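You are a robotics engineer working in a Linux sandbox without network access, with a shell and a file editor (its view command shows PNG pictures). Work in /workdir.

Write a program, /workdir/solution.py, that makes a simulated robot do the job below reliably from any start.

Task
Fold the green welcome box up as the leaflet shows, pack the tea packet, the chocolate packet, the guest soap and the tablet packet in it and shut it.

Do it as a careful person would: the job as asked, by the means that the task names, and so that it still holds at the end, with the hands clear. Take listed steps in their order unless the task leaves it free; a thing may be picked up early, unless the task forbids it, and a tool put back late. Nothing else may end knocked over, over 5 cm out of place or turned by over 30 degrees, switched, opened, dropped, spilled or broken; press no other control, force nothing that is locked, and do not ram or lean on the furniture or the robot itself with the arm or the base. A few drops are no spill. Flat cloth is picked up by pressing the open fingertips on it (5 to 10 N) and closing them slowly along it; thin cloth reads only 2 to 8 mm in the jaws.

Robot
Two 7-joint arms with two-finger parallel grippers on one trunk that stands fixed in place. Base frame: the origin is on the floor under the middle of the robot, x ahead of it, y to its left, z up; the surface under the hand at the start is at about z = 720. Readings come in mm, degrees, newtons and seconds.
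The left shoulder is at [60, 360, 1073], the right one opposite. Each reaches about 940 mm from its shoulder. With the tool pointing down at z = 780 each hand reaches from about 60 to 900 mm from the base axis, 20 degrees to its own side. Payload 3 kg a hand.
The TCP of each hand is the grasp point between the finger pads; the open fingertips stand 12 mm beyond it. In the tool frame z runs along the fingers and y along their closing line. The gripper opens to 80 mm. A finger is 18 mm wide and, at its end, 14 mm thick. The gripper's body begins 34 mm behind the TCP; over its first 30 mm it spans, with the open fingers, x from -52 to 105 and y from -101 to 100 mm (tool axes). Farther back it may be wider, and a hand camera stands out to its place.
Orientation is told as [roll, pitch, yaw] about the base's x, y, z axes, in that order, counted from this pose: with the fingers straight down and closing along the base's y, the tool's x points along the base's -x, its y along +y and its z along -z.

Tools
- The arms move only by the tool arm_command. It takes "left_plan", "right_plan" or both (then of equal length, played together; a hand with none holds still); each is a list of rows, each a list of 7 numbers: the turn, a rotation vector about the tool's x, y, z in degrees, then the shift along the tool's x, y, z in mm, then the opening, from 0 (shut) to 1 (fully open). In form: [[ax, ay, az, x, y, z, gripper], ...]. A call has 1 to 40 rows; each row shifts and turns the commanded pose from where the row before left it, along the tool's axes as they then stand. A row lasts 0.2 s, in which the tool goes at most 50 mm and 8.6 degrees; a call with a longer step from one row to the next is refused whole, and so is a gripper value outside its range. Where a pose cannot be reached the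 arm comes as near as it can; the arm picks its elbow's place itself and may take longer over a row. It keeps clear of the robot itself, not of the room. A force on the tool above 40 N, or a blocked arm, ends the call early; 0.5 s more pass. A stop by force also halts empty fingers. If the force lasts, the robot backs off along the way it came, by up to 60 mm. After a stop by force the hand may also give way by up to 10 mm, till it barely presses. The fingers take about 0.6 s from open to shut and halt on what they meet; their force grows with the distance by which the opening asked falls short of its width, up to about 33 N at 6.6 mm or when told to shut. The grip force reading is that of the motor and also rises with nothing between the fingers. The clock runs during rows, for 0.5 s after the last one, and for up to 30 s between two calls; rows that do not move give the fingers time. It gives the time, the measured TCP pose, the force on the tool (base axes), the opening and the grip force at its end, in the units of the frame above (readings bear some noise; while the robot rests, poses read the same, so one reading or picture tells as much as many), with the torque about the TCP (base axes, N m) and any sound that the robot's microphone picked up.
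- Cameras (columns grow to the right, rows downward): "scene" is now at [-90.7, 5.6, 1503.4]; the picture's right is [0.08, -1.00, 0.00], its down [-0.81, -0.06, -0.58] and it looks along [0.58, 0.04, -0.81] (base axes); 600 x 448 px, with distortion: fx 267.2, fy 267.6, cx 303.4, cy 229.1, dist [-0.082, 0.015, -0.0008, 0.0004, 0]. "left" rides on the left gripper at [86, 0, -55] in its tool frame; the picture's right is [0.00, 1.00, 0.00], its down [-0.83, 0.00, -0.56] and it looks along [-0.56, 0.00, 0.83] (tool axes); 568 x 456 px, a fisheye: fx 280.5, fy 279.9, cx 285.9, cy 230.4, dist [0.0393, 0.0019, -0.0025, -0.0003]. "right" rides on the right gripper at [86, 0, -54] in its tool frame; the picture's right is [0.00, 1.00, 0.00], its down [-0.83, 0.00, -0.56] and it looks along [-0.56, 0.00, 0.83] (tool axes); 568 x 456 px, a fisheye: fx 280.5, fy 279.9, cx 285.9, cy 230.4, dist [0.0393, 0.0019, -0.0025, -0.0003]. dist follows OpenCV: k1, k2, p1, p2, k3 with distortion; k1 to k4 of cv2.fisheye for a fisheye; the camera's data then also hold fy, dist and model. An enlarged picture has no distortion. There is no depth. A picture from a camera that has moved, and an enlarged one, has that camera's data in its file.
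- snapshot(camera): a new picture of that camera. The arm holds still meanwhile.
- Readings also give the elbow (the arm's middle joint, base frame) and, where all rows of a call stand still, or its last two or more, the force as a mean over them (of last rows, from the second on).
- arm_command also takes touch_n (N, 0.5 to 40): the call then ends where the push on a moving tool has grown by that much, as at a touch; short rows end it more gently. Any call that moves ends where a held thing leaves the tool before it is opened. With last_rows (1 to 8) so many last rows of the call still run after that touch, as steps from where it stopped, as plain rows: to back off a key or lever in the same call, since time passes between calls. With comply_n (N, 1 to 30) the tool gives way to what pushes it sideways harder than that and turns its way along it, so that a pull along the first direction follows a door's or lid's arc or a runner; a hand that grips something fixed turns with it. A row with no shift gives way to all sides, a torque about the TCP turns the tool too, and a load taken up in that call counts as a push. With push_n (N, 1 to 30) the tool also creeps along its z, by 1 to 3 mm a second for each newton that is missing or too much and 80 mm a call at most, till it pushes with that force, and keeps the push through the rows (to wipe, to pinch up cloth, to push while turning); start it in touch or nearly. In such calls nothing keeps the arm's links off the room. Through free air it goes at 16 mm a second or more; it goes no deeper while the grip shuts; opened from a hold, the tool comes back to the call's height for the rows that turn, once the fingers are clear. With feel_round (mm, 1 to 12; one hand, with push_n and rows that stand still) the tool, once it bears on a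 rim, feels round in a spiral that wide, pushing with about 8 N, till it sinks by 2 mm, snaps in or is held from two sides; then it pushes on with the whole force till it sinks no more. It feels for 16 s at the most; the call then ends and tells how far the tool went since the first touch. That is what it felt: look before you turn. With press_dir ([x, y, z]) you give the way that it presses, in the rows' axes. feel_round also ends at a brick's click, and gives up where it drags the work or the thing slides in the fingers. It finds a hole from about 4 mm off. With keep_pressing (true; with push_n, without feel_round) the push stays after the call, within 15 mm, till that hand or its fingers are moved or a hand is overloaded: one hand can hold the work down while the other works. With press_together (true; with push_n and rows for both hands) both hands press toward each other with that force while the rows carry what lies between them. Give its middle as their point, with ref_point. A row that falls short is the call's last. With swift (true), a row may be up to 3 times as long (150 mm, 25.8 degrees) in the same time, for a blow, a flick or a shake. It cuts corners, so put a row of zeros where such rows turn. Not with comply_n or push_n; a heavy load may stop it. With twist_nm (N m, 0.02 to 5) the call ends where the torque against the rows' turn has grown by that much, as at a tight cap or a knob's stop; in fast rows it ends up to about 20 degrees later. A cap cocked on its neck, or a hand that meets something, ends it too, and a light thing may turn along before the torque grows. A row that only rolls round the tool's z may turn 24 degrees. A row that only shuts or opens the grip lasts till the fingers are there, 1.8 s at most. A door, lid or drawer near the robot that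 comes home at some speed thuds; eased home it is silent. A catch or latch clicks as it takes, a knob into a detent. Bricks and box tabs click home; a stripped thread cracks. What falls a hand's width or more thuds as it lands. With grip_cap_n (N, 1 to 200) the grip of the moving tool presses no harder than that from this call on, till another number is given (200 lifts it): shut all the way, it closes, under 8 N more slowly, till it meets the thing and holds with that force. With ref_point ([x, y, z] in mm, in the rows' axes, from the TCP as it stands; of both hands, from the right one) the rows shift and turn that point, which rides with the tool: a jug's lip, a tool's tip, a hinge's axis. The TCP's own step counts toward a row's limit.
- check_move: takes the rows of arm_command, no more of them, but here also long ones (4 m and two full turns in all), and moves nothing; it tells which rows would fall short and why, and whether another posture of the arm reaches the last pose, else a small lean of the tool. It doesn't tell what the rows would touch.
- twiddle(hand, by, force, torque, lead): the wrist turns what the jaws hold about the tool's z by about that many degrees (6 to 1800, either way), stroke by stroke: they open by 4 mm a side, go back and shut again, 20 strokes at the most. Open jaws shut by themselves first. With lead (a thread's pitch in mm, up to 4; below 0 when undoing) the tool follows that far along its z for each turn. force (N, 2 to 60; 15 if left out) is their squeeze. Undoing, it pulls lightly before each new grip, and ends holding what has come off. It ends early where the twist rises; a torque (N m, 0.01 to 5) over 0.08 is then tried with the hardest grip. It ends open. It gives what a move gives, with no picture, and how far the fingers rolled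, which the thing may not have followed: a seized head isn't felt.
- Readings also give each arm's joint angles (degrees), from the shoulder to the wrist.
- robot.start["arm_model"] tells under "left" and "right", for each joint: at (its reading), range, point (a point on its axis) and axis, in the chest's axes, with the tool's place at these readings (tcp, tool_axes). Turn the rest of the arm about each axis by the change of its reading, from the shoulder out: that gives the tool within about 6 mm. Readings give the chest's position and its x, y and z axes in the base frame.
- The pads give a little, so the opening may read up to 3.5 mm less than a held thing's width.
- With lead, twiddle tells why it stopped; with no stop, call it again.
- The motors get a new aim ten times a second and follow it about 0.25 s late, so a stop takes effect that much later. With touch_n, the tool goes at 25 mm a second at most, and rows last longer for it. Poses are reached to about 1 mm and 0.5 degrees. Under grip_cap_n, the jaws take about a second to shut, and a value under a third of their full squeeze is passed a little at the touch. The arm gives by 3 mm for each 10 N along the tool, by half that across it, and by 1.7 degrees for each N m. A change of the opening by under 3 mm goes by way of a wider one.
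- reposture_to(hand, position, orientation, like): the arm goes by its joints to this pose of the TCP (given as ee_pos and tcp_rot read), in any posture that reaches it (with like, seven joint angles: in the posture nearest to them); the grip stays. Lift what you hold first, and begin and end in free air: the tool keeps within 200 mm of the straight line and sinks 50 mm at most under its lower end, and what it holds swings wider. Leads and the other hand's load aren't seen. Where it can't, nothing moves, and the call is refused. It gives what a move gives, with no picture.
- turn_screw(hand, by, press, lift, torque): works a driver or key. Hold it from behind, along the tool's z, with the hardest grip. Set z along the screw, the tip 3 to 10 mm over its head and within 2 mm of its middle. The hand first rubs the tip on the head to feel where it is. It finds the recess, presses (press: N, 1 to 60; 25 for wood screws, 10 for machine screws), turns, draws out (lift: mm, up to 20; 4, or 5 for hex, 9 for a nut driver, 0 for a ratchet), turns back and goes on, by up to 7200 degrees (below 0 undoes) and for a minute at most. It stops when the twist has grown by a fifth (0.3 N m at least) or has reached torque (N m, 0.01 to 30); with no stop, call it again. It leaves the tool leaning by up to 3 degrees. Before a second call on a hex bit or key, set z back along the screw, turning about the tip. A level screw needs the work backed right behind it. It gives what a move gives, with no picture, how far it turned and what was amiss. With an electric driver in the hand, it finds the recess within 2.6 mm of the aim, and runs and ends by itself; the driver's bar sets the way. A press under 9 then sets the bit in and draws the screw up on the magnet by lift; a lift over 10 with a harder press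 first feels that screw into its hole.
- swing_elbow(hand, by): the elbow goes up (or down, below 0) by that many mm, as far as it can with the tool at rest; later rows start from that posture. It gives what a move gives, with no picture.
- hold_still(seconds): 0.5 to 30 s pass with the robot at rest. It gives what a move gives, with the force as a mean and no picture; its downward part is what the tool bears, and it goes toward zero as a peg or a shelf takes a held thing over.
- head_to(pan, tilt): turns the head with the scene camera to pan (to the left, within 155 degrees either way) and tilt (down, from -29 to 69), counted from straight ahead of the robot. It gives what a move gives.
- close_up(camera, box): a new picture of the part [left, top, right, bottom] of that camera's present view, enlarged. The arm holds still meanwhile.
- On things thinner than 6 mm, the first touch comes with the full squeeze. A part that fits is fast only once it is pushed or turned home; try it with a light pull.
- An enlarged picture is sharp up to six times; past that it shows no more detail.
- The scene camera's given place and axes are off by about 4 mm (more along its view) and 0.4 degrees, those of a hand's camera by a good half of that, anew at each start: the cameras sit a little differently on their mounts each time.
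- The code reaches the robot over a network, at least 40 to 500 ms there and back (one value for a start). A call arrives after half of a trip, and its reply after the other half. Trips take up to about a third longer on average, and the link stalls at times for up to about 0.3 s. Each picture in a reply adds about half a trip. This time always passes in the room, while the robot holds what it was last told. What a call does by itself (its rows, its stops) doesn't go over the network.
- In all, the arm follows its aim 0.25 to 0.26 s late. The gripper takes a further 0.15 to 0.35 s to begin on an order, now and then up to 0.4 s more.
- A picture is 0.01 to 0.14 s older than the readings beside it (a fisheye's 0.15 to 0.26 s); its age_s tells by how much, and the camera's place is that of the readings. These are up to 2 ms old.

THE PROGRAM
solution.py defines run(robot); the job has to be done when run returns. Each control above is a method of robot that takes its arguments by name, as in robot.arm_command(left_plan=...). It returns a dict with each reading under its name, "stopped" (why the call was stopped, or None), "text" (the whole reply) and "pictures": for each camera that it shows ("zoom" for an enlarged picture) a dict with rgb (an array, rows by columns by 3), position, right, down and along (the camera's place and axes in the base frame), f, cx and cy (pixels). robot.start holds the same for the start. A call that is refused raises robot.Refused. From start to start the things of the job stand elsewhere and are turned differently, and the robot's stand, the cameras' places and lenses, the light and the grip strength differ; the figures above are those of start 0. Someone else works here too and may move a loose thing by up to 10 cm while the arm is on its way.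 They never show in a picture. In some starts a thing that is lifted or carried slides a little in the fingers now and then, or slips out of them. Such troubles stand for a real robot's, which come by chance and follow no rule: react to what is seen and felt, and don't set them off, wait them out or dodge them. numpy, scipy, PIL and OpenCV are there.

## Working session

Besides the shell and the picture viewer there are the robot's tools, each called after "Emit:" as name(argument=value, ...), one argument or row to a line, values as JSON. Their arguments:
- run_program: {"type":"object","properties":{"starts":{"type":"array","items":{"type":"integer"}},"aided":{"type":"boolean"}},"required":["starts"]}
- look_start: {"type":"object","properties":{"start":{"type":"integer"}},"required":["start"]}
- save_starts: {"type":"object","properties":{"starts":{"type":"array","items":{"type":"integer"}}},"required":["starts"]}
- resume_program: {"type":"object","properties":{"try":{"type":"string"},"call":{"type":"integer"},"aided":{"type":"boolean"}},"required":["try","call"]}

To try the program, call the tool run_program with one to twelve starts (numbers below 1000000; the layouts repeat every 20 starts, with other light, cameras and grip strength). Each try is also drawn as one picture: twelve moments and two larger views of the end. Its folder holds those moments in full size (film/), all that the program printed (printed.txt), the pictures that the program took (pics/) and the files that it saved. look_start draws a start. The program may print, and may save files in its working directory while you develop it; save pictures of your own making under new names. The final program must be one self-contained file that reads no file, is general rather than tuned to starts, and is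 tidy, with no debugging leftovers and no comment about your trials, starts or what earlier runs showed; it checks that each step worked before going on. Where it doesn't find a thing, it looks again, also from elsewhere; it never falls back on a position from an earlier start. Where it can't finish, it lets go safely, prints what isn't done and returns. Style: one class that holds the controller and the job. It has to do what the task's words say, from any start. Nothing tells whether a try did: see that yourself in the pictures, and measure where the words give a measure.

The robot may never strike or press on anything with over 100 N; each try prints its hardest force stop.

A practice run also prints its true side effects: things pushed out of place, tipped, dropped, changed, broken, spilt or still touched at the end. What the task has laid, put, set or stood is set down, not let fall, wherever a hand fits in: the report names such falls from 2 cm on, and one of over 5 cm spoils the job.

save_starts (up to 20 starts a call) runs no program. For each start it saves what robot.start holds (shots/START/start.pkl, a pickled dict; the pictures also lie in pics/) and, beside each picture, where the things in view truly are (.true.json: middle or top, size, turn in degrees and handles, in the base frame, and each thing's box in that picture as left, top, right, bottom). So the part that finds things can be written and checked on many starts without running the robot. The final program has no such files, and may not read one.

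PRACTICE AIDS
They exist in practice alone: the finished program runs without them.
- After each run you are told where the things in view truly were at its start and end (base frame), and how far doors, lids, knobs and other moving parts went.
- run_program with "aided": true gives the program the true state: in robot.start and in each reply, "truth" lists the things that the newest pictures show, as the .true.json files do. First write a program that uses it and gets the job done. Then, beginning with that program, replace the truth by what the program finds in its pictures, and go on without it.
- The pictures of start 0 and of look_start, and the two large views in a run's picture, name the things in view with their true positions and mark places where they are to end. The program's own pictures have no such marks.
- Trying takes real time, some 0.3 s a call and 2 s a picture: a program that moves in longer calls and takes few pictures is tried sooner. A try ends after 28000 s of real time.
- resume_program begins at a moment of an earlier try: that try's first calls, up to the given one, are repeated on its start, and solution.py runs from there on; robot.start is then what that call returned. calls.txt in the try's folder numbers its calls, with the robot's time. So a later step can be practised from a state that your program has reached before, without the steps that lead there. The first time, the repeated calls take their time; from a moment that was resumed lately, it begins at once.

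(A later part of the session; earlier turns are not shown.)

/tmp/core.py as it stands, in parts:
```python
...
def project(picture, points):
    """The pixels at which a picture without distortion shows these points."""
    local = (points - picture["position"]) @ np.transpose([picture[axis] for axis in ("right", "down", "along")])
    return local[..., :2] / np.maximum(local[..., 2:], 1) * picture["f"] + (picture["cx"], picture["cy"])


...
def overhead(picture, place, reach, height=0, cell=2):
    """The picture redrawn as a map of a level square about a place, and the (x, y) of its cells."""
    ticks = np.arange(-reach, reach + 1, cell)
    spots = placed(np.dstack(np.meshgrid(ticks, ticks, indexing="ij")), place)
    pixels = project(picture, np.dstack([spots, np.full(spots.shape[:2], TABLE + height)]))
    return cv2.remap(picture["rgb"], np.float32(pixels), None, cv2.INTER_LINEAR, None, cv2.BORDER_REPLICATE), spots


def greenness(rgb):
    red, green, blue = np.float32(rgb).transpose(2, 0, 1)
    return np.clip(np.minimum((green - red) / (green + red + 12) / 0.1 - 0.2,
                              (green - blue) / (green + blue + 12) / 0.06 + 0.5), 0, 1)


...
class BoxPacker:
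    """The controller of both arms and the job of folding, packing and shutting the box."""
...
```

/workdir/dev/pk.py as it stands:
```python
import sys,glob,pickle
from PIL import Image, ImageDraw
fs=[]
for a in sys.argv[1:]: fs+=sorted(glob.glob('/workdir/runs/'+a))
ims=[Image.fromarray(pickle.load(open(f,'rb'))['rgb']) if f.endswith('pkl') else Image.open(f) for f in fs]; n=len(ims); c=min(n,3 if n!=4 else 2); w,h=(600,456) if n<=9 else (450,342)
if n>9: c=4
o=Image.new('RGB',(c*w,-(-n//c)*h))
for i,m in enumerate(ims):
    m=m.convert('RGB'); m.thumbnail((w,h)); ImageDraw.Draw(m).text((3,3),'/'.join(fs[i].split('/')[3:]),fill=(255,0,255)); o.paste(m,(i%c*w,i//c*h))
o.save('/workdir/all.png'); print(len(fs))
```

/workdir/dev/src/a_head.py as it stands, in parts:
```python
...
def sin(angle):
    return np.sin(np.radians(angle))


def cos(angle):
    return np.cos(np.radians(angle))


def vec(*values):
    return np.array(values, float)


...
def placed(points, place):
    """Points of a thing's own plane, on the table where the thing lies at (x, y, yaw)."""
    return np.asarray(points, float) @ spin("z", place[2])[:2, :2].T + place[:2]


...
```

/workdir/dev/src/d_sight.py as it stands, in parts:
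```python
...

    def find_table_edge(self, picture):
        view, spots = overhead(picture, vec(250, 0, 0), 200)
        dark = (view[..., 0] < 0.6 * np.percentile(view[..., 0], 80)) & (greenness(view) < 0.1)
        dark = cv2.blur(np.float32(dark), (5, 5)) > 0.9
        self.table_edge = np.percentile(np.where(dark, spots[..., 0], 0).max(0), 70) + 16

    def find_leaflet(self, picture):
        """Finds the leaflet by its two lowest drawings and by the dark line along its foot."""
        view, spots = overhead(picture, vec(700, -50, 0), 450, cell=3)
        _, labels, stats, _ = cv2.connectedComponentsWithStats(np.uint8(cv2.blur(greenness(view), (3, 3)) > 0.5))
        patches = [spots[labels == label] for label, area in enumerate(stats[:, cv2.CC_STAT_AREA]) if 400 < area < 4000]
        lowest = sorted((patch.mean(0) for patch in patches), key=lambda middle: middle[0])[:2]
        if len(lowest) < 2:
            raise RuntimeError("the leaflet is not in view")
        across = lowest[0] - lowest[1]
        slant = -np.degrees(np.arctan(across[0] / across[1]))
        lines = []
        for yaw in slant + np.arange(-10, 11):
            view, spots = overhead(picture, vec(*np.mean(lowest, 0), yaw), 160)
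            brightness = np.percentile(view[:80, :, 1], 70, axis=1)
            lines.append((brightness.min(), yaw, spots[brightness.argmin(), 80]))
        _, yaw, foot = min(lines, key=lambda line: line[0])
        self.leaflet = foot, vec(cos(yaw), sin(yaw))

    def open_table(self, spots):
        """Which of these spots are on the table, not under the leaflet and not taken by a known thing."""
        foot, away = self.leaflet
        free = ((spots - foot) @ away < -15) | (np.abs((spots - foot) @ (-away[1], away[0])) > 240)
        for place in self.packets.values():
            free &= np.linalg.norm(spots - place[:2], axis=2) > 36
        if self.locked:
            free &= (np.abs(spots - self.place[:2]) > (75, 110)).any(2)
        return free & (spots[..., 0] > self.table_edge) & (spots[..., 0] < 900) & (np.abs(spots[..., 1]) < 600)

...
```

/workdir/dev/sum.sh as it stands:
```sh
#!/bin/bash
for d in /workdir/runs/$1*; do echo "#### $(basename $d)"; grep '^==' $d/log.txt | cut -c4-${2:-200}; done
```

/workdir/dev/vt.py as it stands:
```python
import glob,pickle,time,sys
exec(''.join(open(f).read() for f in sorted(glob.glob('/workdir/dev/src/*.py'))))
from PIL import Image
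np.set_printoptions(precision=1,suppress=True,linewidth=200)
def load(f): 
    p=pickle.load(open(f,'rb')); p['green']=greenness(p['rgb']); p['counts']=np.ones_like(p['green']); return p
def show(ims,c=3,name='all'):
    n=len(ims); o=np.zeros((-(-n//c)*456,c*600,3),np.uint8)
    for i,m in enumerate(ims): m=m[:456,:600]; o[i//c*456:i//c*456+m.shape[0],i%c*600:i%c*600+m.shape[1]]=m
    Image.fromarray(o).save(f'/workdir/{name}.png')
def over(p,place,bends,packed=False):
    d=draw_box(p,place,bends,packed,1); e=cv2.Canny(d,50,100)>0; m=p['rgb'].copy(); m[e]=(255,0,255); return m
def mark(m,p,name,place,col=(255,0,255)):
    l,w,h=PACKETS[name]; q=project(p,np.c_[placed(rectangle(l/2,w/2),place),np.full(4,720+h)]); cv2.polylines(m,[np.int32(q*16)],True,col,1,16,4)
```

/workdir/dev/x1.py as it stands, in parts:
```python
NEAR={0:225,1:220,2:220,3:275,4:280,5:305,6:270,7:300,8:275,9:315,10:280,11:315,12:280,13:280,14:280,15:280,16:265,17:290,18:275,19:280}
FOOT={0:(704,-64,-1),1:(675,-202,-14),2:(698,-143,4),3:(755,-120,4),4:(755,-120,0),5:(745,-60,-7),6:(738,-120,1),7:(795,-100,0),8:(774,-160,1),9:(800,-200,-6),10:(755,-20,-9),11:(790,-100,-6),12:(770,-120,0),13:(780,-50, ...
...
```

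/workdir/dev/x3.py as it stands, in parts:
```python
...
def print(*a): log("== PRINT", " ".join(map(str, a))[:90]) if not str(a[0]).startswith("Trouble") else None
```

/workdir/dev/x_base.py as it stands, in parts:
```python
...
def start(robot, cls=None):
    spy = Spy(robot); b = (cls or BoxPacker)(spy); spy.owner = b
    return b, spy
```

View /workdir/all.png

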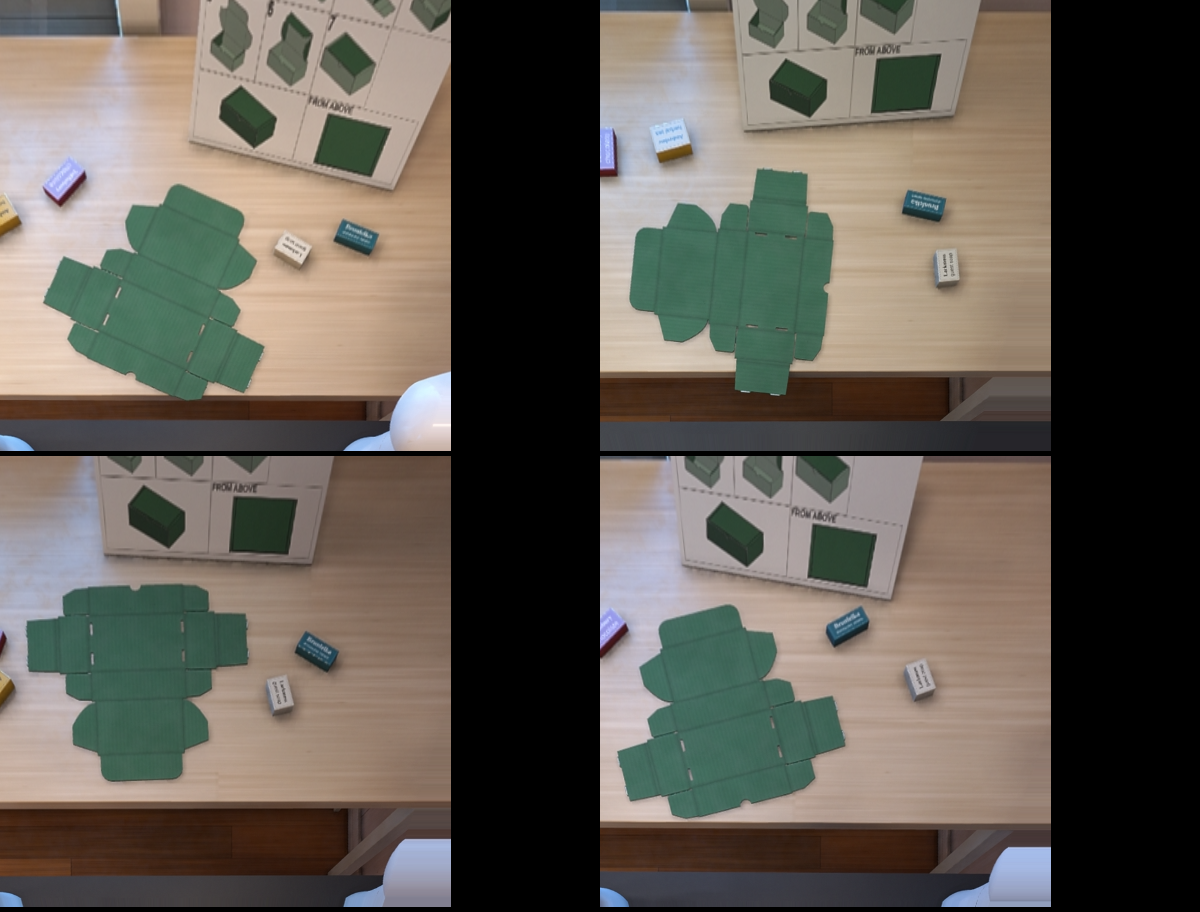

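```bash
cd /workdir/dev; python3 - <<'E'
import re
s=open('src/d_sight.py').read()
a=s.index("    def find_table_edge"); b=s.index("    def open_table")
s=s[:a]+'''    def find_table_edge(self, picture):
        """Finds where the bright table top ends toward the robot."""
        view, spots = overhead(picture, vec(260, 0, 0), 260)
        brightness = np.percentile(view[60:200, :, 1], 75, axis=1)
        dark = np.flatnonzero(brightness < 0.7 * np.median(brightness[-30:]))
        if not len(dark):
            raise RuntimeError("the table's edge is not in view")
        self.table_edge = spots[60 + dark[-1], 0, 0] + 8

    def find_leaflet(self, picture):
        """Finds the leaflet's foot, which runs just below its drawing of the box from above."""
        view, spots = overhead(picture, vec(700, -50, 0), 450, cell=3)
        _, labels, stats, _ = cv2.connectedComponentsWithStats(np.uint8(cv2.blur(greenness(view), (3, 3)) > 0.5))
        patches = [spots[labels == label] for label, area in enumerate(stats[:, cv2.CC_STAT_AREA]) if 500 < area < 4000]
        lowest = sorted(patches, key=lambda patch: patch[:, 0].min())[:2]
        if len(lowest) < 2:
            raise RuntimeError("the leaflet is not in view")
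        edges = []
        for yaw in range(-30, 31):
            view, spots = overhead(picture, vec(*max(lowest, key=len).mean(0), yaw), 100, cell=1)
            rise = np.diff(greenness(view[:100, 50:150]).mean(1))
            edges.append((np.sum(rise ** 2), yaw, spots[rise.argmax(), 100]))
        _, yaw, edge = max(edges, key=lambda edge: edge[0])
        self.leaflet = placed((-19, 103), vec(*edge, yaw)), vec(cos(yaw), sin(yaw))

'''+s[b:]
open('src/d_sight.py','w').write(s)
E
cat > t20.py <<'E'
from vt import *
exec(open('x1.py').readline()); exec(open('x1.py').readlines()[1])
ims=[]
b=BoxPacker.__new__(BoxPacker)
def undist(p):
    K=np.array([[p['f'],0,p['cx']],[0,p.get('fy',p['f']),p['cy']],[0,0,1]]); return dict(p,rgb=cv2.undistort(p['rgb'],K,np.array(p['dist'])))
P=[(int(f.split('start')[1].split('/')[0])%20,load(f)) for f in sorted(glob.glob('/workdir/runs/081_*/p004_scene.pkl'))]
for n in range(20):
    p=pickle.load(open(f'/workdir/shots/{n}/start.pkl','rb'))['pictures']['scene']; p={k:(np.array(v) if k in('position','right','down','along') else v) for k,v in p.items()}; P.append((n,undist(p)))
for n,p in P:
    try:
        b.find_table_edge(p); b.find_leaflet(p); f,a=b.leaflet
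    except Exception as e: print(n,e); continue
    print(n,b.table_edge,NEAR[n],f,round(np.degrees(np.arcsin(a[1]))),FOOT[n])
    m=p['rgb'].copy(); t=np.array([-a[1],a[0]])
    for q in ([f+210*t,f-210*t],[(b.table_edge,300),(b.table_edge,-300)]):
        cv2.polylines(m,[np.int32(project(p,np.c_[np.array(q),[720,720]])*16)],False,(255,0,255),1,16,4)
    ims.append(m)
show(ims[:9],3)
E
python3 t20.py
```

```text
1 228.0 220 [ 678.7 -214.5] -14 (675, -202, -14)
3 274.0 275 [ 765.3 -141.2] 4 (755, -120, 4)
7 326.0 300 [806.4 -46.4] -3 (795, -100, 0)
10 284.0 280 [759.5   2.6] -10 (755, -20, -9)
0 228.0 225 [717.6 -63.8] -1 (704, -64, -1)
1 224.0 220 [ 677.  -208.2] -14 (675, -202, -14)
2 226.0 220 [ 703.6 -170.5] 5 (698, -143, 4)
3 280.0 275 [ 770.5 -132.8] 5 (755, -120, 4)
4 276.0 280 [777.4 100. ] 1 (755, -120, 0)
5 322.0 305 [763.7 -46.9] -11 (745, -60, -7)
6 274.0 270 [ 745.7 -116.5] 2 (738, -120, 1)
7 the leaflet is not in view
8 276.0 275 [ 784.2 -173.7] 1 (774, -160, 1)
9 326.0 315 [ 812.5 -220.2] -7 (800, -200, -6)
10 280.0 280 [763.6   2.3] -9 (755, -20, -9)
11 320.0 315 [797.9 -84.2] -6 (790, -100, -6)
12 286.0 280 [856.8 100.2] -30 (770, -120, 0)
13 286.0 280 [790. -28.] 0 (780, -50, -1)
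14 406.0 280 [ 823.6 -154.3] 1 (818, -136, 1)
15 the leaflet is not in view
16 276.0 265 [ 770.  -101.7] -1 (762, -94, -1)
17 220.0 290 [ 720.7 -204. ] -1 (765, -180, 0)
18 270.0 275 [848.  123.9] -28 (760, -80, 0)
19 226.0 280 [804.4 -75.4] -30 (775, -280, 0)
```

View /workdir/all.png

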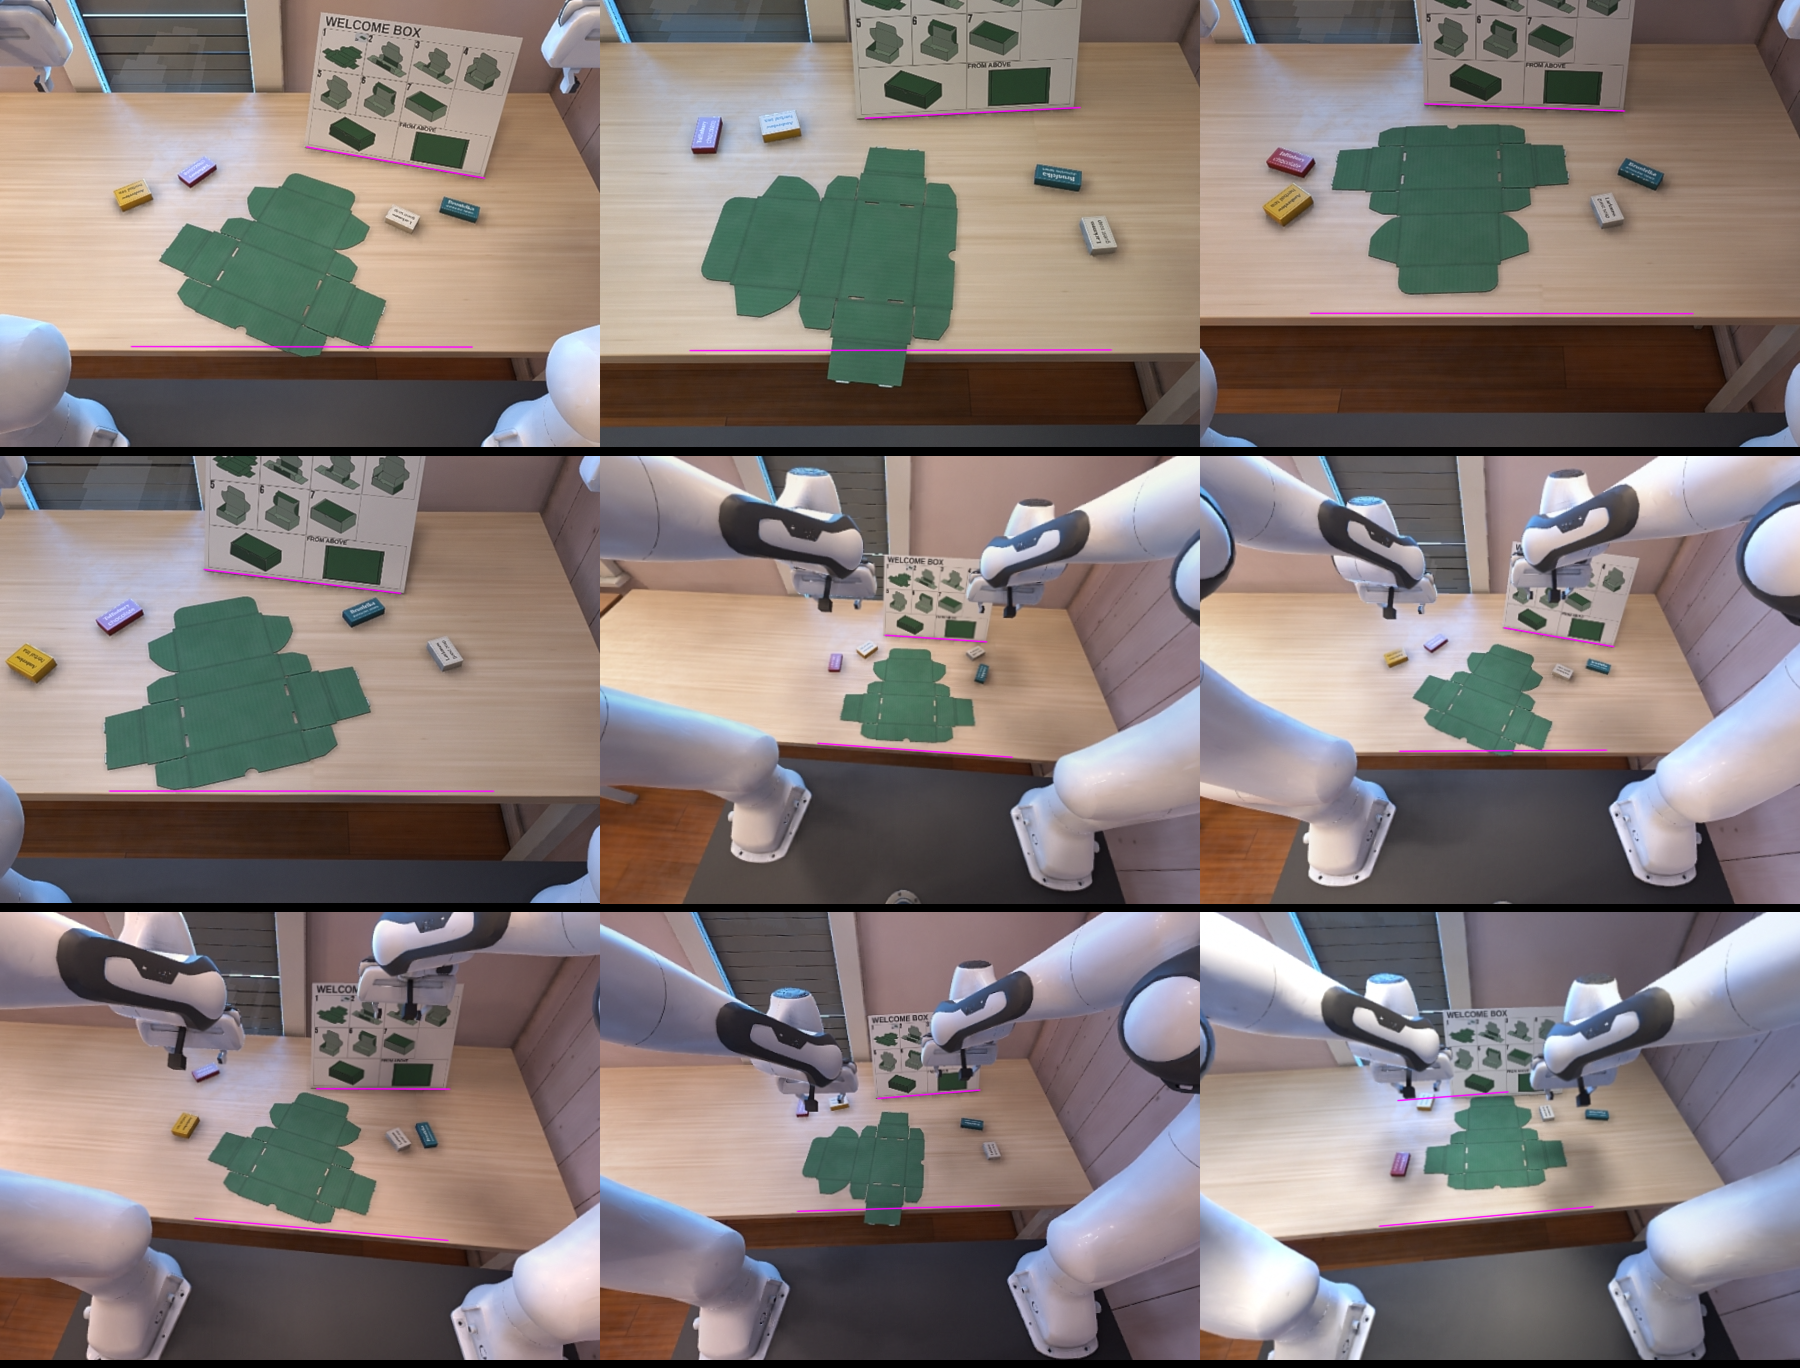

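```bash
cd /workdir/dev; python3 - <<'E'
s=open('src/d_sight.py').read()
s=s.replace("dark = np.flatnonzero(brightness < 0.7 * np.median(brightness[-30:]))","dark = np.flatnonzero(brightness[:-10] < 0.7 * brightness[10:])").replace("dark[-1], 0, 0] + 8","dark[-1], 0, 0] + 3")
open('src/d_sight.py','w').write(s)
E
python3 t20.py | cut -d' ' -f1-3 | tr '\n' ';'; echo; ./sum.sh 081_start21 150; awk '$1>=53 && $1<=118' ../runs/081_start21/log.txt | cut -c1-190
```

```text
1 223.0 220;3 269.0 275;7 321.0 300;10 279.0 280;0 227.0 225;1 221.0 220;2 223.0 220;3 277.0 275;4 271.0 280;5 321.0 305;6 273.0 270;7 the leaflet;8 273.0 275;9 321.0 315;10 277.0 280;11 317.0 315;12 281.0 280;13 283.0 280;14 317.0 280;15 the leaflet;16 271.0 265;17 215.0 290;18 269.0 275;19 223.0 280;
#### 081_start21
  see [361.3  70.7 335.8] err [ 0.3  0.7 -0.2] 
  head error [ 0.3  7.6  1.9 -0.3  0.  -0.1]
  edge 16 leaflet [ 734.8 -217.9] -15.4
STEP make room call 12 t20 real 19 clicks 0
  packets tea [567. 377. 120.] cho [637. 246. 136.] tab [ 530. -333.   68.] gue [ 503. -204.   60.]
  packets tea [567. 377. 120.] cho [692. 340.   0.] tab [ 530. -333.   68.] gue [ 420. -342.    0.]
  see [361.2  70.4 -24.1] err [ 0.2  0.4 -0.1] Rfronte 3/?, Rbackea -4/0
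STEP make room call 40 t98 real 142 clicks 0
  TROUBLE RuntimeError: stopped in row 7 (right hand): the force on the tool passed its limit at 40 N (the readings are from after the stop); the c
  see [388.8  72.6 -20.3] err [ 0.8  0.6 -0.3] Rfronte 4/?, Rbackea -5/1
STEP make room call 54 t121 real 167 clicks 0
  TROUBLE RuntimeError: stopped in row 14 (right hand): the force on the tool passed its limit at 40 N (the readings are from after the stop); the 
  see [420.6  48.5  -8. ] err [ 0.6  0.5 -0. ] Lfronte 4/0, Rfronte 5/?, Rbackea -4/1
STEP make room call 71 t154 real 194 clicks 0
  see [452.3   0.4   0.7] err [-0.7  0.4 -0.3] Lfronte 3/0, Rfronte 5/0
STEP lift the front edge call 80 t176 real 208 clicks 0
  TROUBLE RuntimeError: the fingertip did not reach the table beside the edge
  see [452.2   0.7   0.6] err [-0.8  0.7 -0.4] Lfronte 4/0, Rfronte 6/0
STEP lift the front edge call 96 t211 real 233 clicks 0
  see [450.8   1.4   0.5] err [-1.2  0.4 -0.5] front 17/?, Rfronte 5/0
STEP fold the front wall call 118 t249 real 269 clicks 0
  see [455.8   1.7   0.2] err [ 1.8  0.7 -0.8] front 73/?, Lbackea -5/1
STEP fold the back wall call 134 t290 real 310 clicks 0
  TROUBLE RuntimeError: stopped in row 13 (left hand): the force on the tool passed its limit at 40 N (the readings are from after the stop); the c
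  see [456.8   0.8   0.5] err [ 1.8  0.8 -0.5] front 73/?, Lbackea -5/1, Linner 5/0
STEP fold the back wall call 147 t319 real 333 clicks 0
  TROUBLE RuntimeError: stopped in row 4 (right hand): the force on the tool passed its limit at 43 N (the readings are from after the stop); the c
  see [426.9  -1.2   2.4] err [ 1.9  0.8 -0.6] front 72/?, Lbackea -5/1, Linner 5/0
STEP make room call 173 t359 real 378 clicks 0
  see [457.3  -0.6   0. ] err [2.3 0.4 0. ] front 70/?, Lbackea -5/1, Linner 5/0, Rbackea -3/1, Rinner 3/0
STEP fold the back wall call 184 t389 real 398 clicks 0
  TROUBLE RuntimeError: the fingertip did not reach the table beside the edge
  see [457.2  -0.4  -0. ] err [ 2.2  0.6 -0. ] front 71/?, Lbackea -5/1, Linner 4/0, Rinner 3/0
STEP fold the back wall call 200 t424 real 426 clicks 0
  TROUBLE RuntimeError: stopped in row 4 (right hand): the force on the tool passed its limit at 49 N (the readings are from after the stop); the c
  see [434.   -3.4   1.8] err [ 2.   0.6 -0.2] front 70/?, Lbackea -5/1, Louter -4/-0, Linner 6/0, Rinner 3/1
STEP make room call 225 t466 real 465 clicks 0
  see [457.6   0.1  -0.3] err [ 2.6  1.1 -0.3] front 68/?, Lbackea -5/1, Louter -4/-0, Linner 6/0, Rbackea -3/1
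STEP fold the back wall call 236 t491 real 485 clicks 0
  TROUBLE RuntimeError: stopped in row 4 (right hand): the force on the tool passed its limit at 41 N (the readings are from after the stop); the c
  see [435.7  -4.5   1.8] err [ 1.7  1.5 -0.2] front 69/?, Lbackea -5/1, Louter -3/0, Linner 5/0, Rinner 4/0
STEP make room call 261 t536 real 529 clicks 0
  see [457.6  -0.7  -0.2] err [ 1.6  1.3 -0.2] front 67/?, Lbackea -4/1, Linner 5/0, Rinner 3/0
END t561 real 548
53 close_up scene look_at_box.look_at_box
54 close_up scene look_at_box.look_at_box
55 t131.7 make_room.slide_blank l[ 70.9 166.9  12. ] F[ 0. -0. -0.] g0.0 r[ -71.5 -170.5    9.7] F[-1.  0. -0.] g0.0   B(388,72,-20,t0)
56 t132.5 make_room.slide_blank l[ 75.2 167.    4.3] F[-0. -0. -0.] g0.0   B(388,72,-20,t0)
57 t134.2 make_room.slide_blank l[ 75.1 167.5   0.3] F[ 0. -0. -0.] g0.0 STOP 6 (left hand): F touch; the commanded pose now lies on   B(388,72,-20,t0)
58 t135.0 make_room.slide_blank r[ -74.3 -167.1    5.5] F[-0. -0. -1.] g0.0   B(388,72,-20,t0)
59 t137.3 make_room.slide_blank r[ -75.4 -167.5    0.5] F[1. 0. 0.] g0.0 STOP 8 (right hand): F touch; the commanded pose now lies on  B(388,72,-20,t0)
60 t140.6 make_room.slide_blank l[ 84.5 149.5   1.5] F[-1.  0.  0.] g0.0 r[  11.7 -197.9    3.4] F[1. 1. 1.] g1.4 STOP 14 (right hand): F passed its limit at 40 N (the readin  B(420,35,-8,t0
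61 t141.3 let_go.withdraw l[ 85.7 153.5   1.9] F[ 8. 11.  0.] g22.7 STOP 1 (right hand): F passed its limit at 40 N (the reading  B(421,28,-9,t0)
62 t142.5 let_go.withdraw l[ 87.  157.5   2.9] F[13. 17.  1.] g44.7   B(421,23,-10,t0)
63 t143.6 let_go.withdraw l[ 84.9 146.9  18.8] F[ 0. -1.  0.] g47.0 STOP 3 (right hand): F passed its limit at 40 N (the reading  B(427,31,-11,t0)
64 t144.8 let_go.withdraw l[ 84.9 146.5  18.1] F[0. 0. 0.] g71.0   B(427,31,-11,t0)
65 t146.4 let_go.withdraw l[ 85.3 146.4  87.3] F[-1. -1. -0.] g71.0   B(427,31,-11,t0)
66 t148.2 let_go.park l[ -2.9 269.  248.6] F[ 0. -1. -0.] g71.0   B(427,31,-11,t0)
67 t149.8 let_go.withdraw r[  11.8 -197.6    0.4] F[-1.  0.  0.] g24.0   B(420,48,-8,t0)
68 t151.3 let_go.withdraw r[  12.  -196.6   69.5] F[-0.  0. -0.] g24.0   B(420,48,-8,t0)
69 t153.7 let_go.park r[ 223.3 -346.4  251.5] F[ 0. -1.  1.] g24.0   B(420,48,-8,t0)
70 close_up scene look_at_box.look_at_box
71 close_up scene look_at_box.look_at_box
72 t164.6 make_room.slide_blank l[ 72.2 167.9  10.3] F[ 0.  0. -0.] g0.0 r[ -70.  -166.5    5.2] F[-1.  0.  0.] g0.0   B(420,48,-8,t0)
73 t165.3 make_room.slide_blank l[ 72.5 165.8   4.8] F[ 0.  0. -0.] g0.0   B(420,48,-8,t0)
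74 t167.7 make_room.slide_blank l[ 72.7 167.1   0.2] F[ 0. -0. -0.] g0.0 STOP 9 (left hand): F touch; the commanded pose now lies on   B(420,48,-8,t0)
75 t168.4 make_room.slide_blank r[ -72.6 -165.7    5.2] F[-0. -1.  0.] g0.0   B(420,48,-8,t0)
76 t170.7 make_room.slide_blank r[ -72.9 -165.7    0.3] F[-1. -1.  3.] g0.0 STOP 8 (right hand): F touch; the commanded pose now lies on  B(420,48,-8,t0)
77 t172.9 make_room.slide_blank l[ 85.1 126.5   0.4] F[1. 3. 0.] g0.0 r[  -1.3 -212.3    0.6] F[-2. -3.  0.] g0.0   B(453,0,1,t0)
78 t174.1 make_room.slide_blank l[ 69.  162.5  58.7] F[ 0.  0. -1.] g0.0 r[ -68.8 -164.7   59.1] F[ 0. -0. -1.] g0.0   B(453,0,1,t0)
79 t176.0 park l[ 24.9 328.  248.7] F[-1. -1. -0.] g0.0 r[  24.1 -329.   249.1] F[ 1. -0. -0.] g0.0   B(453,0,1,t0)
80 close_up scene look_at_box.look_at_box
81 t183.1 lift_front.reach r[ 479.7 -329.9  980.2] F[ 0. -0. -0.] g0.0 J[ -84.   45.   95.  129.  -36.   86. -145.] ELBOW-570   B(453,0,1,t0)
82 t186.0 lift_front.reach r[10.6  0.8 25.3] F[-0. -0.  0.] g80.0 J[ -15.   63.   56.  109.  -44.   60. -117.]   B(453,0,1,t0)
83 t187.2 lift_front.hold_down r[ 9.5 -0.6 11. ] F[-0. -1. -1.] g80.0   B(453,0,1,t0)
84 t189.4 lift_front.hold_down r[ 9.7 -0.7  6.9] F[0. 1. 0.] g80.0 STOP 8 (right hand): F touch; the commanded pose now lies on  B(453,0,1,t0)
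85 t192.2 lift_front.reach l[480.5 329.9 980.2] F[ 0. -0. -1.] g0.0 J[ 26. -15. -22. 149.  -8.  45. -80.]   B(453,0,1,t0)
86 t194.6 lift_front.reach l[-131.9   27.7  136.5] F[0. 1. 0.] g0.0 J[ 46.   2.   6. 152.  -0.  26. -37.]  left hand out of reach, approached as far as the arm can: row 9 (row 9: the arm wou
87 t195.9 lift_front.touch_table l[-131.6   29.   117.2] F[-0. -1. -0.] g0.0   B(453,0,1,t0)
88 t196.8 lift_front.touch_table l[-131.2   29.   114.1] F[0. 1. 0.] g0.0  left hand out of reach, approached as far as the arm can: row 1 (row 1: the arm would meet the other arm; short by 
89 t199.9 lift_front.touch_table l[-132.2   29.2  105.5] F[-0. -0. -0.] g0.0   B(453,0,1,t0)
90 t201.1 let_go.withdraw l[-132.2   29.2  105.5] F[-0. -0.  0.] g23.9   B(453,0,1,t0)
91 t202.7 let_go.withdraw l[-131.9   30.5  175.7] F[0. 0. 0.] g23.9   B(453,0,1,t0)
92 t205.8 let_go.park l[ 31.7 327.6 246.5] F[ 0. -0. -0.] g23.9   B(453,0,1,t0)
93 t206.6 let_go.withdraw r[ 9.6 -1.1  6.8] F[ 0. -2. -0.] g80.0   B(453,0,1,t0)
94 t208.2 let_go.withdraw r[37.6 -0.1 70.8] F[ 0.  0. -0.] g80.0   B(453,0,1,t0)
95 t210.9 let_go.park r[  22.1 -331.   252.2] F[-1. -0. -1.] g80.0 ELBOW-555   B(453,0,1,t0)
96 close_up scene look_at_box.look_at_box
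97 t214.3 lift_front.reach r[ 480.3 -330.   980.6] F[0. 1. 0.] g80.0 J[ -84.   45.   96.  129.  -36.   85. -144.] ELBOW-572   B(453,0,1,t0)
98 t217.1 lift_front.reach r[ 8.6  0.3 32.5] F[0. 1. 0.] g80.0 J[ -16.   62.   57.  109.  -43.   61. -117.]   B(453,0,1,t0)
99 t218.5 lift_front.hold_down r[ 9.7 -0.6  8.6] F[-1.  0.  0.] g80.0   B(453,0,1,t0)
100 t219.6 lift_front.hold_down r[10.  -0.4  6.9] F[ 1.  0. -0.] g80.0 STOP 3 (right hand): F touch; the commanded pose now lies on  B(453,0,1,t0)
101 t220.4 lift_front.reach l[480.4 329.3 979.6] F[-0.  0. -1.] g23.9 J[ 26. -15. -22. 149.  -8.  45. -79.]   B(453,0,1,t0)
102 t224.0 lift_front.reach l[-137.2   30.    25.6] F[0. 0. 1.] g0.2 J[ 48.  22.   3. 150.  -8.   8. -31.]   B(453,0,1,t0)
103 t225.4 lift_front.touch_table l[-134.9   28.1    4.3] F[ 0.  0. -1.] g0.2   B(453,0,1,t0)
104 t226.4 lift_front.touch_table l[-132.7   26.     4.2] F[ 1. -1.  0.] g0.2   B(453,0,1,t0)
105 t228.3 lift_front.touch_table l[-133.1   26.     0.6] F[-0. -0.  0.] g0.2 STOP 7 (left hand): F touch; the commanded pose now lies on   B(453,0,1,t0)
106 t229.5 lift_front.press r[10.1 -0.2  6.1] F[-2. -6. 28.] g80.0   B(453,0,1,t0)
107 t230.7 lift_front l[-131.4   25.9    0.9] F[-0.  1. -1.] g0.2   B(453,0,1,t0)
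108 t232.3 lift_front.drag l[-126.9   25.8    1.6] F[-10.   0.   2.] g0.2   B(454,0,1,t0)
109 t234.5 lift_front.drag l[-121.9   26.4   22.9] F[-8.  1. -1.] g0.2  frwa:22 B(454,1,1,t0)
110 t235.7 lift_front l[-130.    25.    15.7] F[-1.  0.  0.] g0.2  frwa:4 B(454,1,1,t0)
111 t237.1 lift_front l[-127.8   26.3    2.8] F[ 0.  0. -1.] g0.2  frwa:4 B(454,1,1,t0)
112 t238.7 lift_front.drag l[-126.3   26.3    2.9] F[-8. -0.  1.] g0.2  frwa:4 B(454,1,1,t0)
113 t241.9 lift_front.drag l[-112.9   26.4   36.3] F[-6. -0. -1.] g0.2  frwa:40 B(454,1,1,t0)
114 t243.7 lift_front l[-136.1   25.9   73.1] F[ 1. -0. -1.] g0.2  frwa:15 B(454,1,1,t0)
115 t244.8 lift_front.ease r[ 7.8 -0.2  6.5] F[2. 0. 4.] g80.0  frwa:15 B(452,1,1,t0)
116 t245.8 lift_front.withdraw r[19.  -0.4 32.2] F[-0.  0.  0.] g80.0  frwa:15 B(452,1,1,t0)
117 t249.4 park l[ 32.1 327.5 246.1] F[-1.  0. -0.] g0.2 r[  22.7 -331.   248.4] F[0. 0. 0.] g80.0 ELBOW-560   B(452,1,1,t0)
118 close_up scene look_at_box.look_at_box
```

```bash
cd /workdir/dev; awk '$1>=118 && $1<=172' ../runs/081_start21/log.txt | cut -c1-175; cat ../runs/081_start21/printed.txt | tail -5
```

```text
118 close_up scene look_at_box.look_at_box
119 t257.1 fold_front.reach r[ 479.6 -329.8  979.9] F[-1. -0.  0.] g80.0 J[   7.  -13.   -9.  148.   25.   48. -109.]   B(452,1,1,t0)
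120 t259.2 fold_front.reach r[  -0.3 -181.9   29.6] F[ 0. -0.  0.] g80.0 J[  17.   23.    9.  144.   72.   15. -136.]  frwa:15 B(452,1,1,t0)
121 t260.4 fold_front.hold_down r[  -0.3 -182.8    8.7] F[0. 0. 0.] g80.0  frwa:15 B(452,1,1,t0)
122 t261.9 fold_front.hold_down r[  -0.1 -182.6    6.3] F[ 1. -0.  0.] g80.0 STOP 5 (right hand): F touch; the commanded pose now lies on frwa:15 B(452,1,1,t0)
123 t266.1 fold_front.reach l[480.2 329.2 980. ] F[-0.  1.  1.] g0.2 J[ 44. -23. -42. 154. -27.  36.  24.]  frwa:15 B(452,0,1,t0)
124 t269.1 fold_front.reach l[-137.9  -37.5   15.9] F[-0. -0.  0.] g0.2 J[ 70.  29. -12. 142. -20.   6.  80.]  frwa:15 B(452,0,1,t0)
125 t270.3 fold_front l[-126.   -36.9    3.1] F[ 0. -0.  1.] g0.2  frwa:15 B(452,0,1,t0)
126 t271.3 fold_front l[-127.2  -40.4    3.2] F[ 1.  0. -0.] g0.2  frwa:15 B(452,0,1,t0)
127 t272.5 fold_front.press r[  -0.  -182.4    5.8] F[-5. -3. 24.] g79.9  frwa:15 B(452,0,1,t0)
128 t277.3 fold_front l[-34.8 -43.4  31.2] F[-4.  0.  4.] g0.2  frwa:130 B(456,0,0,t0)
129 t281.9 fold_front.wait  frwa:130 B(456,0,0,t0)
130 t284.6 fold_front l[-114.4  -42.    37.2] F[ 0.  0. -0.] g0.2  frwa:74 B(456,0,0,t0)
131 t285.8 fold_front.ease r[   0.2 -181.8    6.1] F[ 1. -1.  3.] g80.0  frwa:74 B(454,1,1,t0)
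132 t286.8 fold_front.withdraw r[  -1.1 -191.6   34.1] F[ 1. -0.  0.] g80.0  frwa:74 B(454,1,1,t0)
133 t290.5 park l[ 35.4 331.  248.9] F[-1.  0.  1.] g0.2 ELBOW594 r[  28.1 -326.8  248.8] F[0. 0. 0.] g80.0   B(454,1,1,t0)
134 close_up scene look_at_box.look_at_box
135 t295.0 fold_back.reach r[ 480.2 -330.3  980.1] F[-1. -0.  0.] g80.0 J[   6.  -13.   -8.  148.   25.   48. -109.]   B(454,1,1,t0)
136 t297.0 fold_back.reach r[   0.4 -181.6   25.7] F[-0. -0.  1.] g80.0 J[  17.   24.    9.  142.   72.   15. -136.]  frwa:74 B(454,1,1,t0)
137 t298.2 fold_back.hold_down r[   0.3 -182.2   11.3] F[-0. -0.  0.] g80.0  frwa:74 B(454,1,1,t0)
138 t300.4 fold_back.hold_down r[  -1.  -181.6    6.3] F[0. 0. 0.] g80.0 STOP 8 (right hand): F touch; the commanded pose now lies on frwa:74 B(454,1,1,t0)
139 t303.6 fold_back.reach l[480.4 330.1 979.9] F[ 0.  0. -0.] g0.2 J[ 34. -17. -31. 150. -10.  44.  14.]  frwa:74 B(454,1,1,t0)
140 t307.0 fold_back.reach l[294.5 -23.9  49.2] F[-0.  2.  4.] g59.4 J[ 36.  68. -13.  55.  16.  56.  25.] STOP 13 (left hand): F passed its limit at 40 N (the reading frwa:74
141 t309.0 let_go.withdraw l[294.2 -23.8  49.3] F[-0.  0. -0.] g79.8  frwa:74 B(455,0,1,t0)
142 t310.6 let_go.withdraw l[291.8 -21.6 117. ] F[-0.  0. -1.] g79.8  frwa:74 B(455,0,1,t0)
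143 t314.1 let_go.park l[ 26.8 325.2 251. ] F[0. 0. 0.] g79.8  frwa:74 B(455,0,1,t0)
144 t314.9 let_go.withdraw r[  -0.4 -182.     6.3] F[ 0. -0. -1.] g80.0  frwa:74 B(455,0,1,t0)
145 t316.5 let_go.withdraw r[  -0.4 -206.5   71.6] F[0. 1. 0.] g80.0  frwa:74 B(455,0,1,t0)
146 t319.1 let_go.park r[  25.7 -326.2  248.4] F[-0. -0. -0.] g80.0   B(455,0,1,t0)
147 close_up scene look_at_box.look_at_box
148 t323.1 fold_back.reach r[ 480.5 -329.4  979.9] F[-0.  1. -0.] g80.0 J[   6.  -13.   -8.  148.   25.   48. -109.]   B(455,0,1,t0)
149 t325.1 fold_back.reach r[   0.1 -182.3   27.2] F[-0. -0.  0.] g80.0 J[  15.   24.   10.  143.   70.   15. -135.]  frwa:74 B(455,0,1,t0)
150 t327.0 fold_back.hold_down r[   0.8 -180.8    9.9] F[-0.  0. -0.] g80.0  frwa:74 B(455,0,1,t0)
151 t329.1 fold_back.hold_down r[  -0.6 -181.2    6.2] F[-1.  0.  0.] g80.0 STOP 7 (right hand): F touch; the commanded pose now lies on frwa:74 B(455,0,1,t0)
152 t330.8 fold_back.reach l[480.3 329.9 980.3] F[ 0.  0. -1.] g79.8 J[ 34. -17. -31. 150. -10.  44.  15.]  frwa:74 B(455,0,1,t0)
153 t334.0 fold_back.reach l[291.7 -24.7  34.4] F[-4.  2. 15.] g60.1 J[ 36.  70. -14.  54.  17.  56.  25.]  frwa:74 B(455,0,1,t0)
154 t335.4 fold_back.touch_table l[291.8 -27.6  17.3] F[-7.  3. 21.] g59.9  frwa:74 B(455,0,1,t0)
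155 t336.6 fold_back.touch_table l[291.5 -22.5   5.3] F[-11.   2.  24.] g59.7  frwa:74 B(455,0,1,t0)
156 t337.6 fold_back.touch_table l[291.6 -20.    1.1] F[-0.  1.  1.] g60.2 STOP 2 (left hand): F passed its limit at 40 N (the readings frwa:74 B(455,0,1,t0)
157 t338.7 fold_back.press r[  -0.5 -181.2    5.7] F[-5. -2. 26.] g79.9  frwa:74 B(455,0,1,t0)
158 t339.9 fold_back.lift_edge l[289.5 -19.7   1.9] F[ 0. -0.  1.] g60.2  frwa:74 B(455,0,1,t0)
159 t341.5 fold_back.lift_edge l[286.4 -19.6   2.3] F[2. 2. 1.] g60.4  frwa:74 B(455,0,1,t0)
160 t343.1 fold_back.lift_edge l[285.  -18.3  10.5] F[5. 0. 0.] g60.3  left hand out of reach, approached as far as the arm can: row 4 (row 4: the arm is stretched; short by 0
161 t343.9 fold_back.lift_edge l[284.3 -17.8   9.9] F[4. 0. 1.] g60.3  left hand out of reach, approached as far as the arm can: row 1 (row 1: the arm is stretched; short by 1
162 t344.7 fold_back l[283.  -17.9  13. ] F[ 5. -0. -0.] g60.3  left hand out of reach, approached as far as the arm can: row 1 (row 1: the arm is stretched; short by 7.0 mm a
163 t345.5 fold_back l[283.  -17.5  12.5] F[ 4.  0. -1.] g60.0  left hand out of reach, approached as far as the arm can: row 1 (row 1: the arm is stretched; short by 14.0 mm 
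164 t346.9 fold_back l[257.9 -23.1   9.2] F[-1. -1.  1.] g60.0 STOP 4 (right hand): F passed its limit at 43 N (the reading  B(424,-2,3,t0)
165 t348.1 let_go.withdraw l[260.1 -20.3  10.1] F[-2.  5.  6.] g79.0   B(425,-2,3,t0)
166 t349.7 let_go.withdraw l[257.8 -34.4  76.3] F[-0.  0. -0.] g80.2  frwa:73 B(425,-2,3,t0)
167 t353.0 let_go.park l[ 23.4 330.1 249.1] F[ 0. -0. -0.] g80.2  frwa:73 B(425,-2,3,t0)
168 t354.2 let_go.ease r[  -2.7 -182.5    6. ] F[-0.  0.  4.] g80.0  frwa:73 B(425,-2,3,t0)
169 t355.0 let_go.withdraw r[  -2.7 -182.5    6. ] F[-1.  1.  2.] g80.0  frwa:73 B(425,-2,3,t0)
170 t356.6 let_go.withdraw r[  -2.4 -204.9   70.8] F[ 0.  1. -0.] g80.0  frwa:73 B(425,-2,3,t0)
171 t359.1 let_go.park r[  22.1 -326.6  249.5] F[-0. -0. -0.] g80.0   B(425,-2,3,t0)
172 close_up scene look_at_box.look_at_box
Trouble while trying to fold the back wall: stopped in row 4 (right hand): the force on the tool passed its limit at 43 N (the readings are from after the stop); the commanded pose is now the measured one
Trouble while trying to fold the back wall: the fingertip did not reach the table beside the edge
Trouble while trying to fold the back wall: stopped in row 4 (right hand): the force on the tool passed its limit at 49 N (the readings are from after the stop); the commanded pose is now the measured one
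Trouble while trying to fold the back wall: stopped in row 4 (right hand): the force on the tool passed its limit at 41 N (the readings are from after the stop); the commanded pose is now the measured one
Not done: fold the back wall, fold the left ears, fold the right ears, raise the left wall, raise the right wall, roll in the right wall, roll in the left wall, pack the tea packet, pack the chocolate packet, pack the guest soap, pack the tablet packet, fold the flap, fold the left wing, fold the right wing, lower the lid, shut the lid
```

```bash
cd /workdir/dev; grep -n "pick" ../runs/081_start27/log.txt | tail -22 | cut -c1-200; f=$(ls ../runs/081_start27/p*_left.pkl | tail -3 | sed 's#../runs/##'); python3 pk.py $f '081_start21/film/0[4-6]*'; ls ../runs/081_start21/film
```

```text
188:163 close_up left make_room.pick
189:164 t294.9 make_room.pick l[ 110.2 -351.2  131.9] F[0. 0. 0.] g79.8   B(641,92,182,t0)
190:165 close_up left make_room.pick
191:166 t296.8 make_room.pick l[ 107.8 -352.5   29.4] F[0. 0. 0.] g66.0   B(641,92,182,t0)
192:167 t298.3 make_room.pick l[ 105.6 -354.     9.5] F[-0. -0. -0.] g66.0   B(641,92,182,t0)
193:168 t300.4 make_room.pick l[ 105.7 -354.3    9.5] F[-0.  0. -0.] g49.6   B(641,92,182,t0)
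198:172 t305.3 make_room.pick l[ 104.1 -352.9  130.2] F[-0. -0.  0.] g80.0   B(641,92,182,t0)
199:173 close_up left make_room.pick
200:174 t307.2 make_room.pick l[ 105.6 -351.4   31. ] F[-0.  0.  0.] g65.9   B(641,92,182,t0)
201:175 t308.8 make_room.pick l[ 109.4 -351.6    8.8] F[-0. -0. -1.] g65.9   B(641,92,182,t0)
202:176 t310.8 make_room.pick l[ 108.5 -351.6    9. ] F[ 1. -0. -0.] g48.8   B(641,92,182,t0)
207:180 t315.3 make_room.pick l[ 109.3 -350.3  129.3] F[-0.  1. -0.] g79.7   B(641,92,182,t0)
208:181 close_up left make_room.pick
209:182 t317.2 make_room.pick l[ 108.7 -347.3   28.5] F[0. 1. 1.] g65.8   B(641,92,182,t0)
210:183 t318.6 make_room.pick l[ 107.5 -348.3   10.1] F[-0. -0.  1.] g65.8   B(641,92,182,t0)
211:184 t321.0 make_room.pick l[ 107.4 -348.3   10.2] F[ 1. -0. -0.] g48.7   B(641,92,182,t0)
216:188 t325.8 make_room.pick l[ 107.6 -347.6  130.9] F[-0. -0. -0.] g79.9   B(641,92,182,t0)
217:189 close_up left make_room.pick
218:190 t327.8 make_room.pick l[ 107.  -345.7   27.8] F[-1. -0.  0.] g66.0   B(641,92,182,t0)
219:191 t329.2 make_room.pick l[ 107.6 -345.1   11.3] F[-0. -1.  1.] g66.0   B(641,92,182,t0)
220:192 t331.7 make_room.pick l[ 107.6 -345.2   11.2] F[-1. -0. -0.] g48.9   B(641,92,182,t0)
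225:==   TROUBLE RuntimeError: could not pick up the tea packet
6
00_0s.png
01_46s.png
02_63s.png
03_103s.png
04_132s.png
05_168s.png
06_206s.png
07_257s.png
08_323s.png
09_405s.png
10_478s.png
11_561s.png
```

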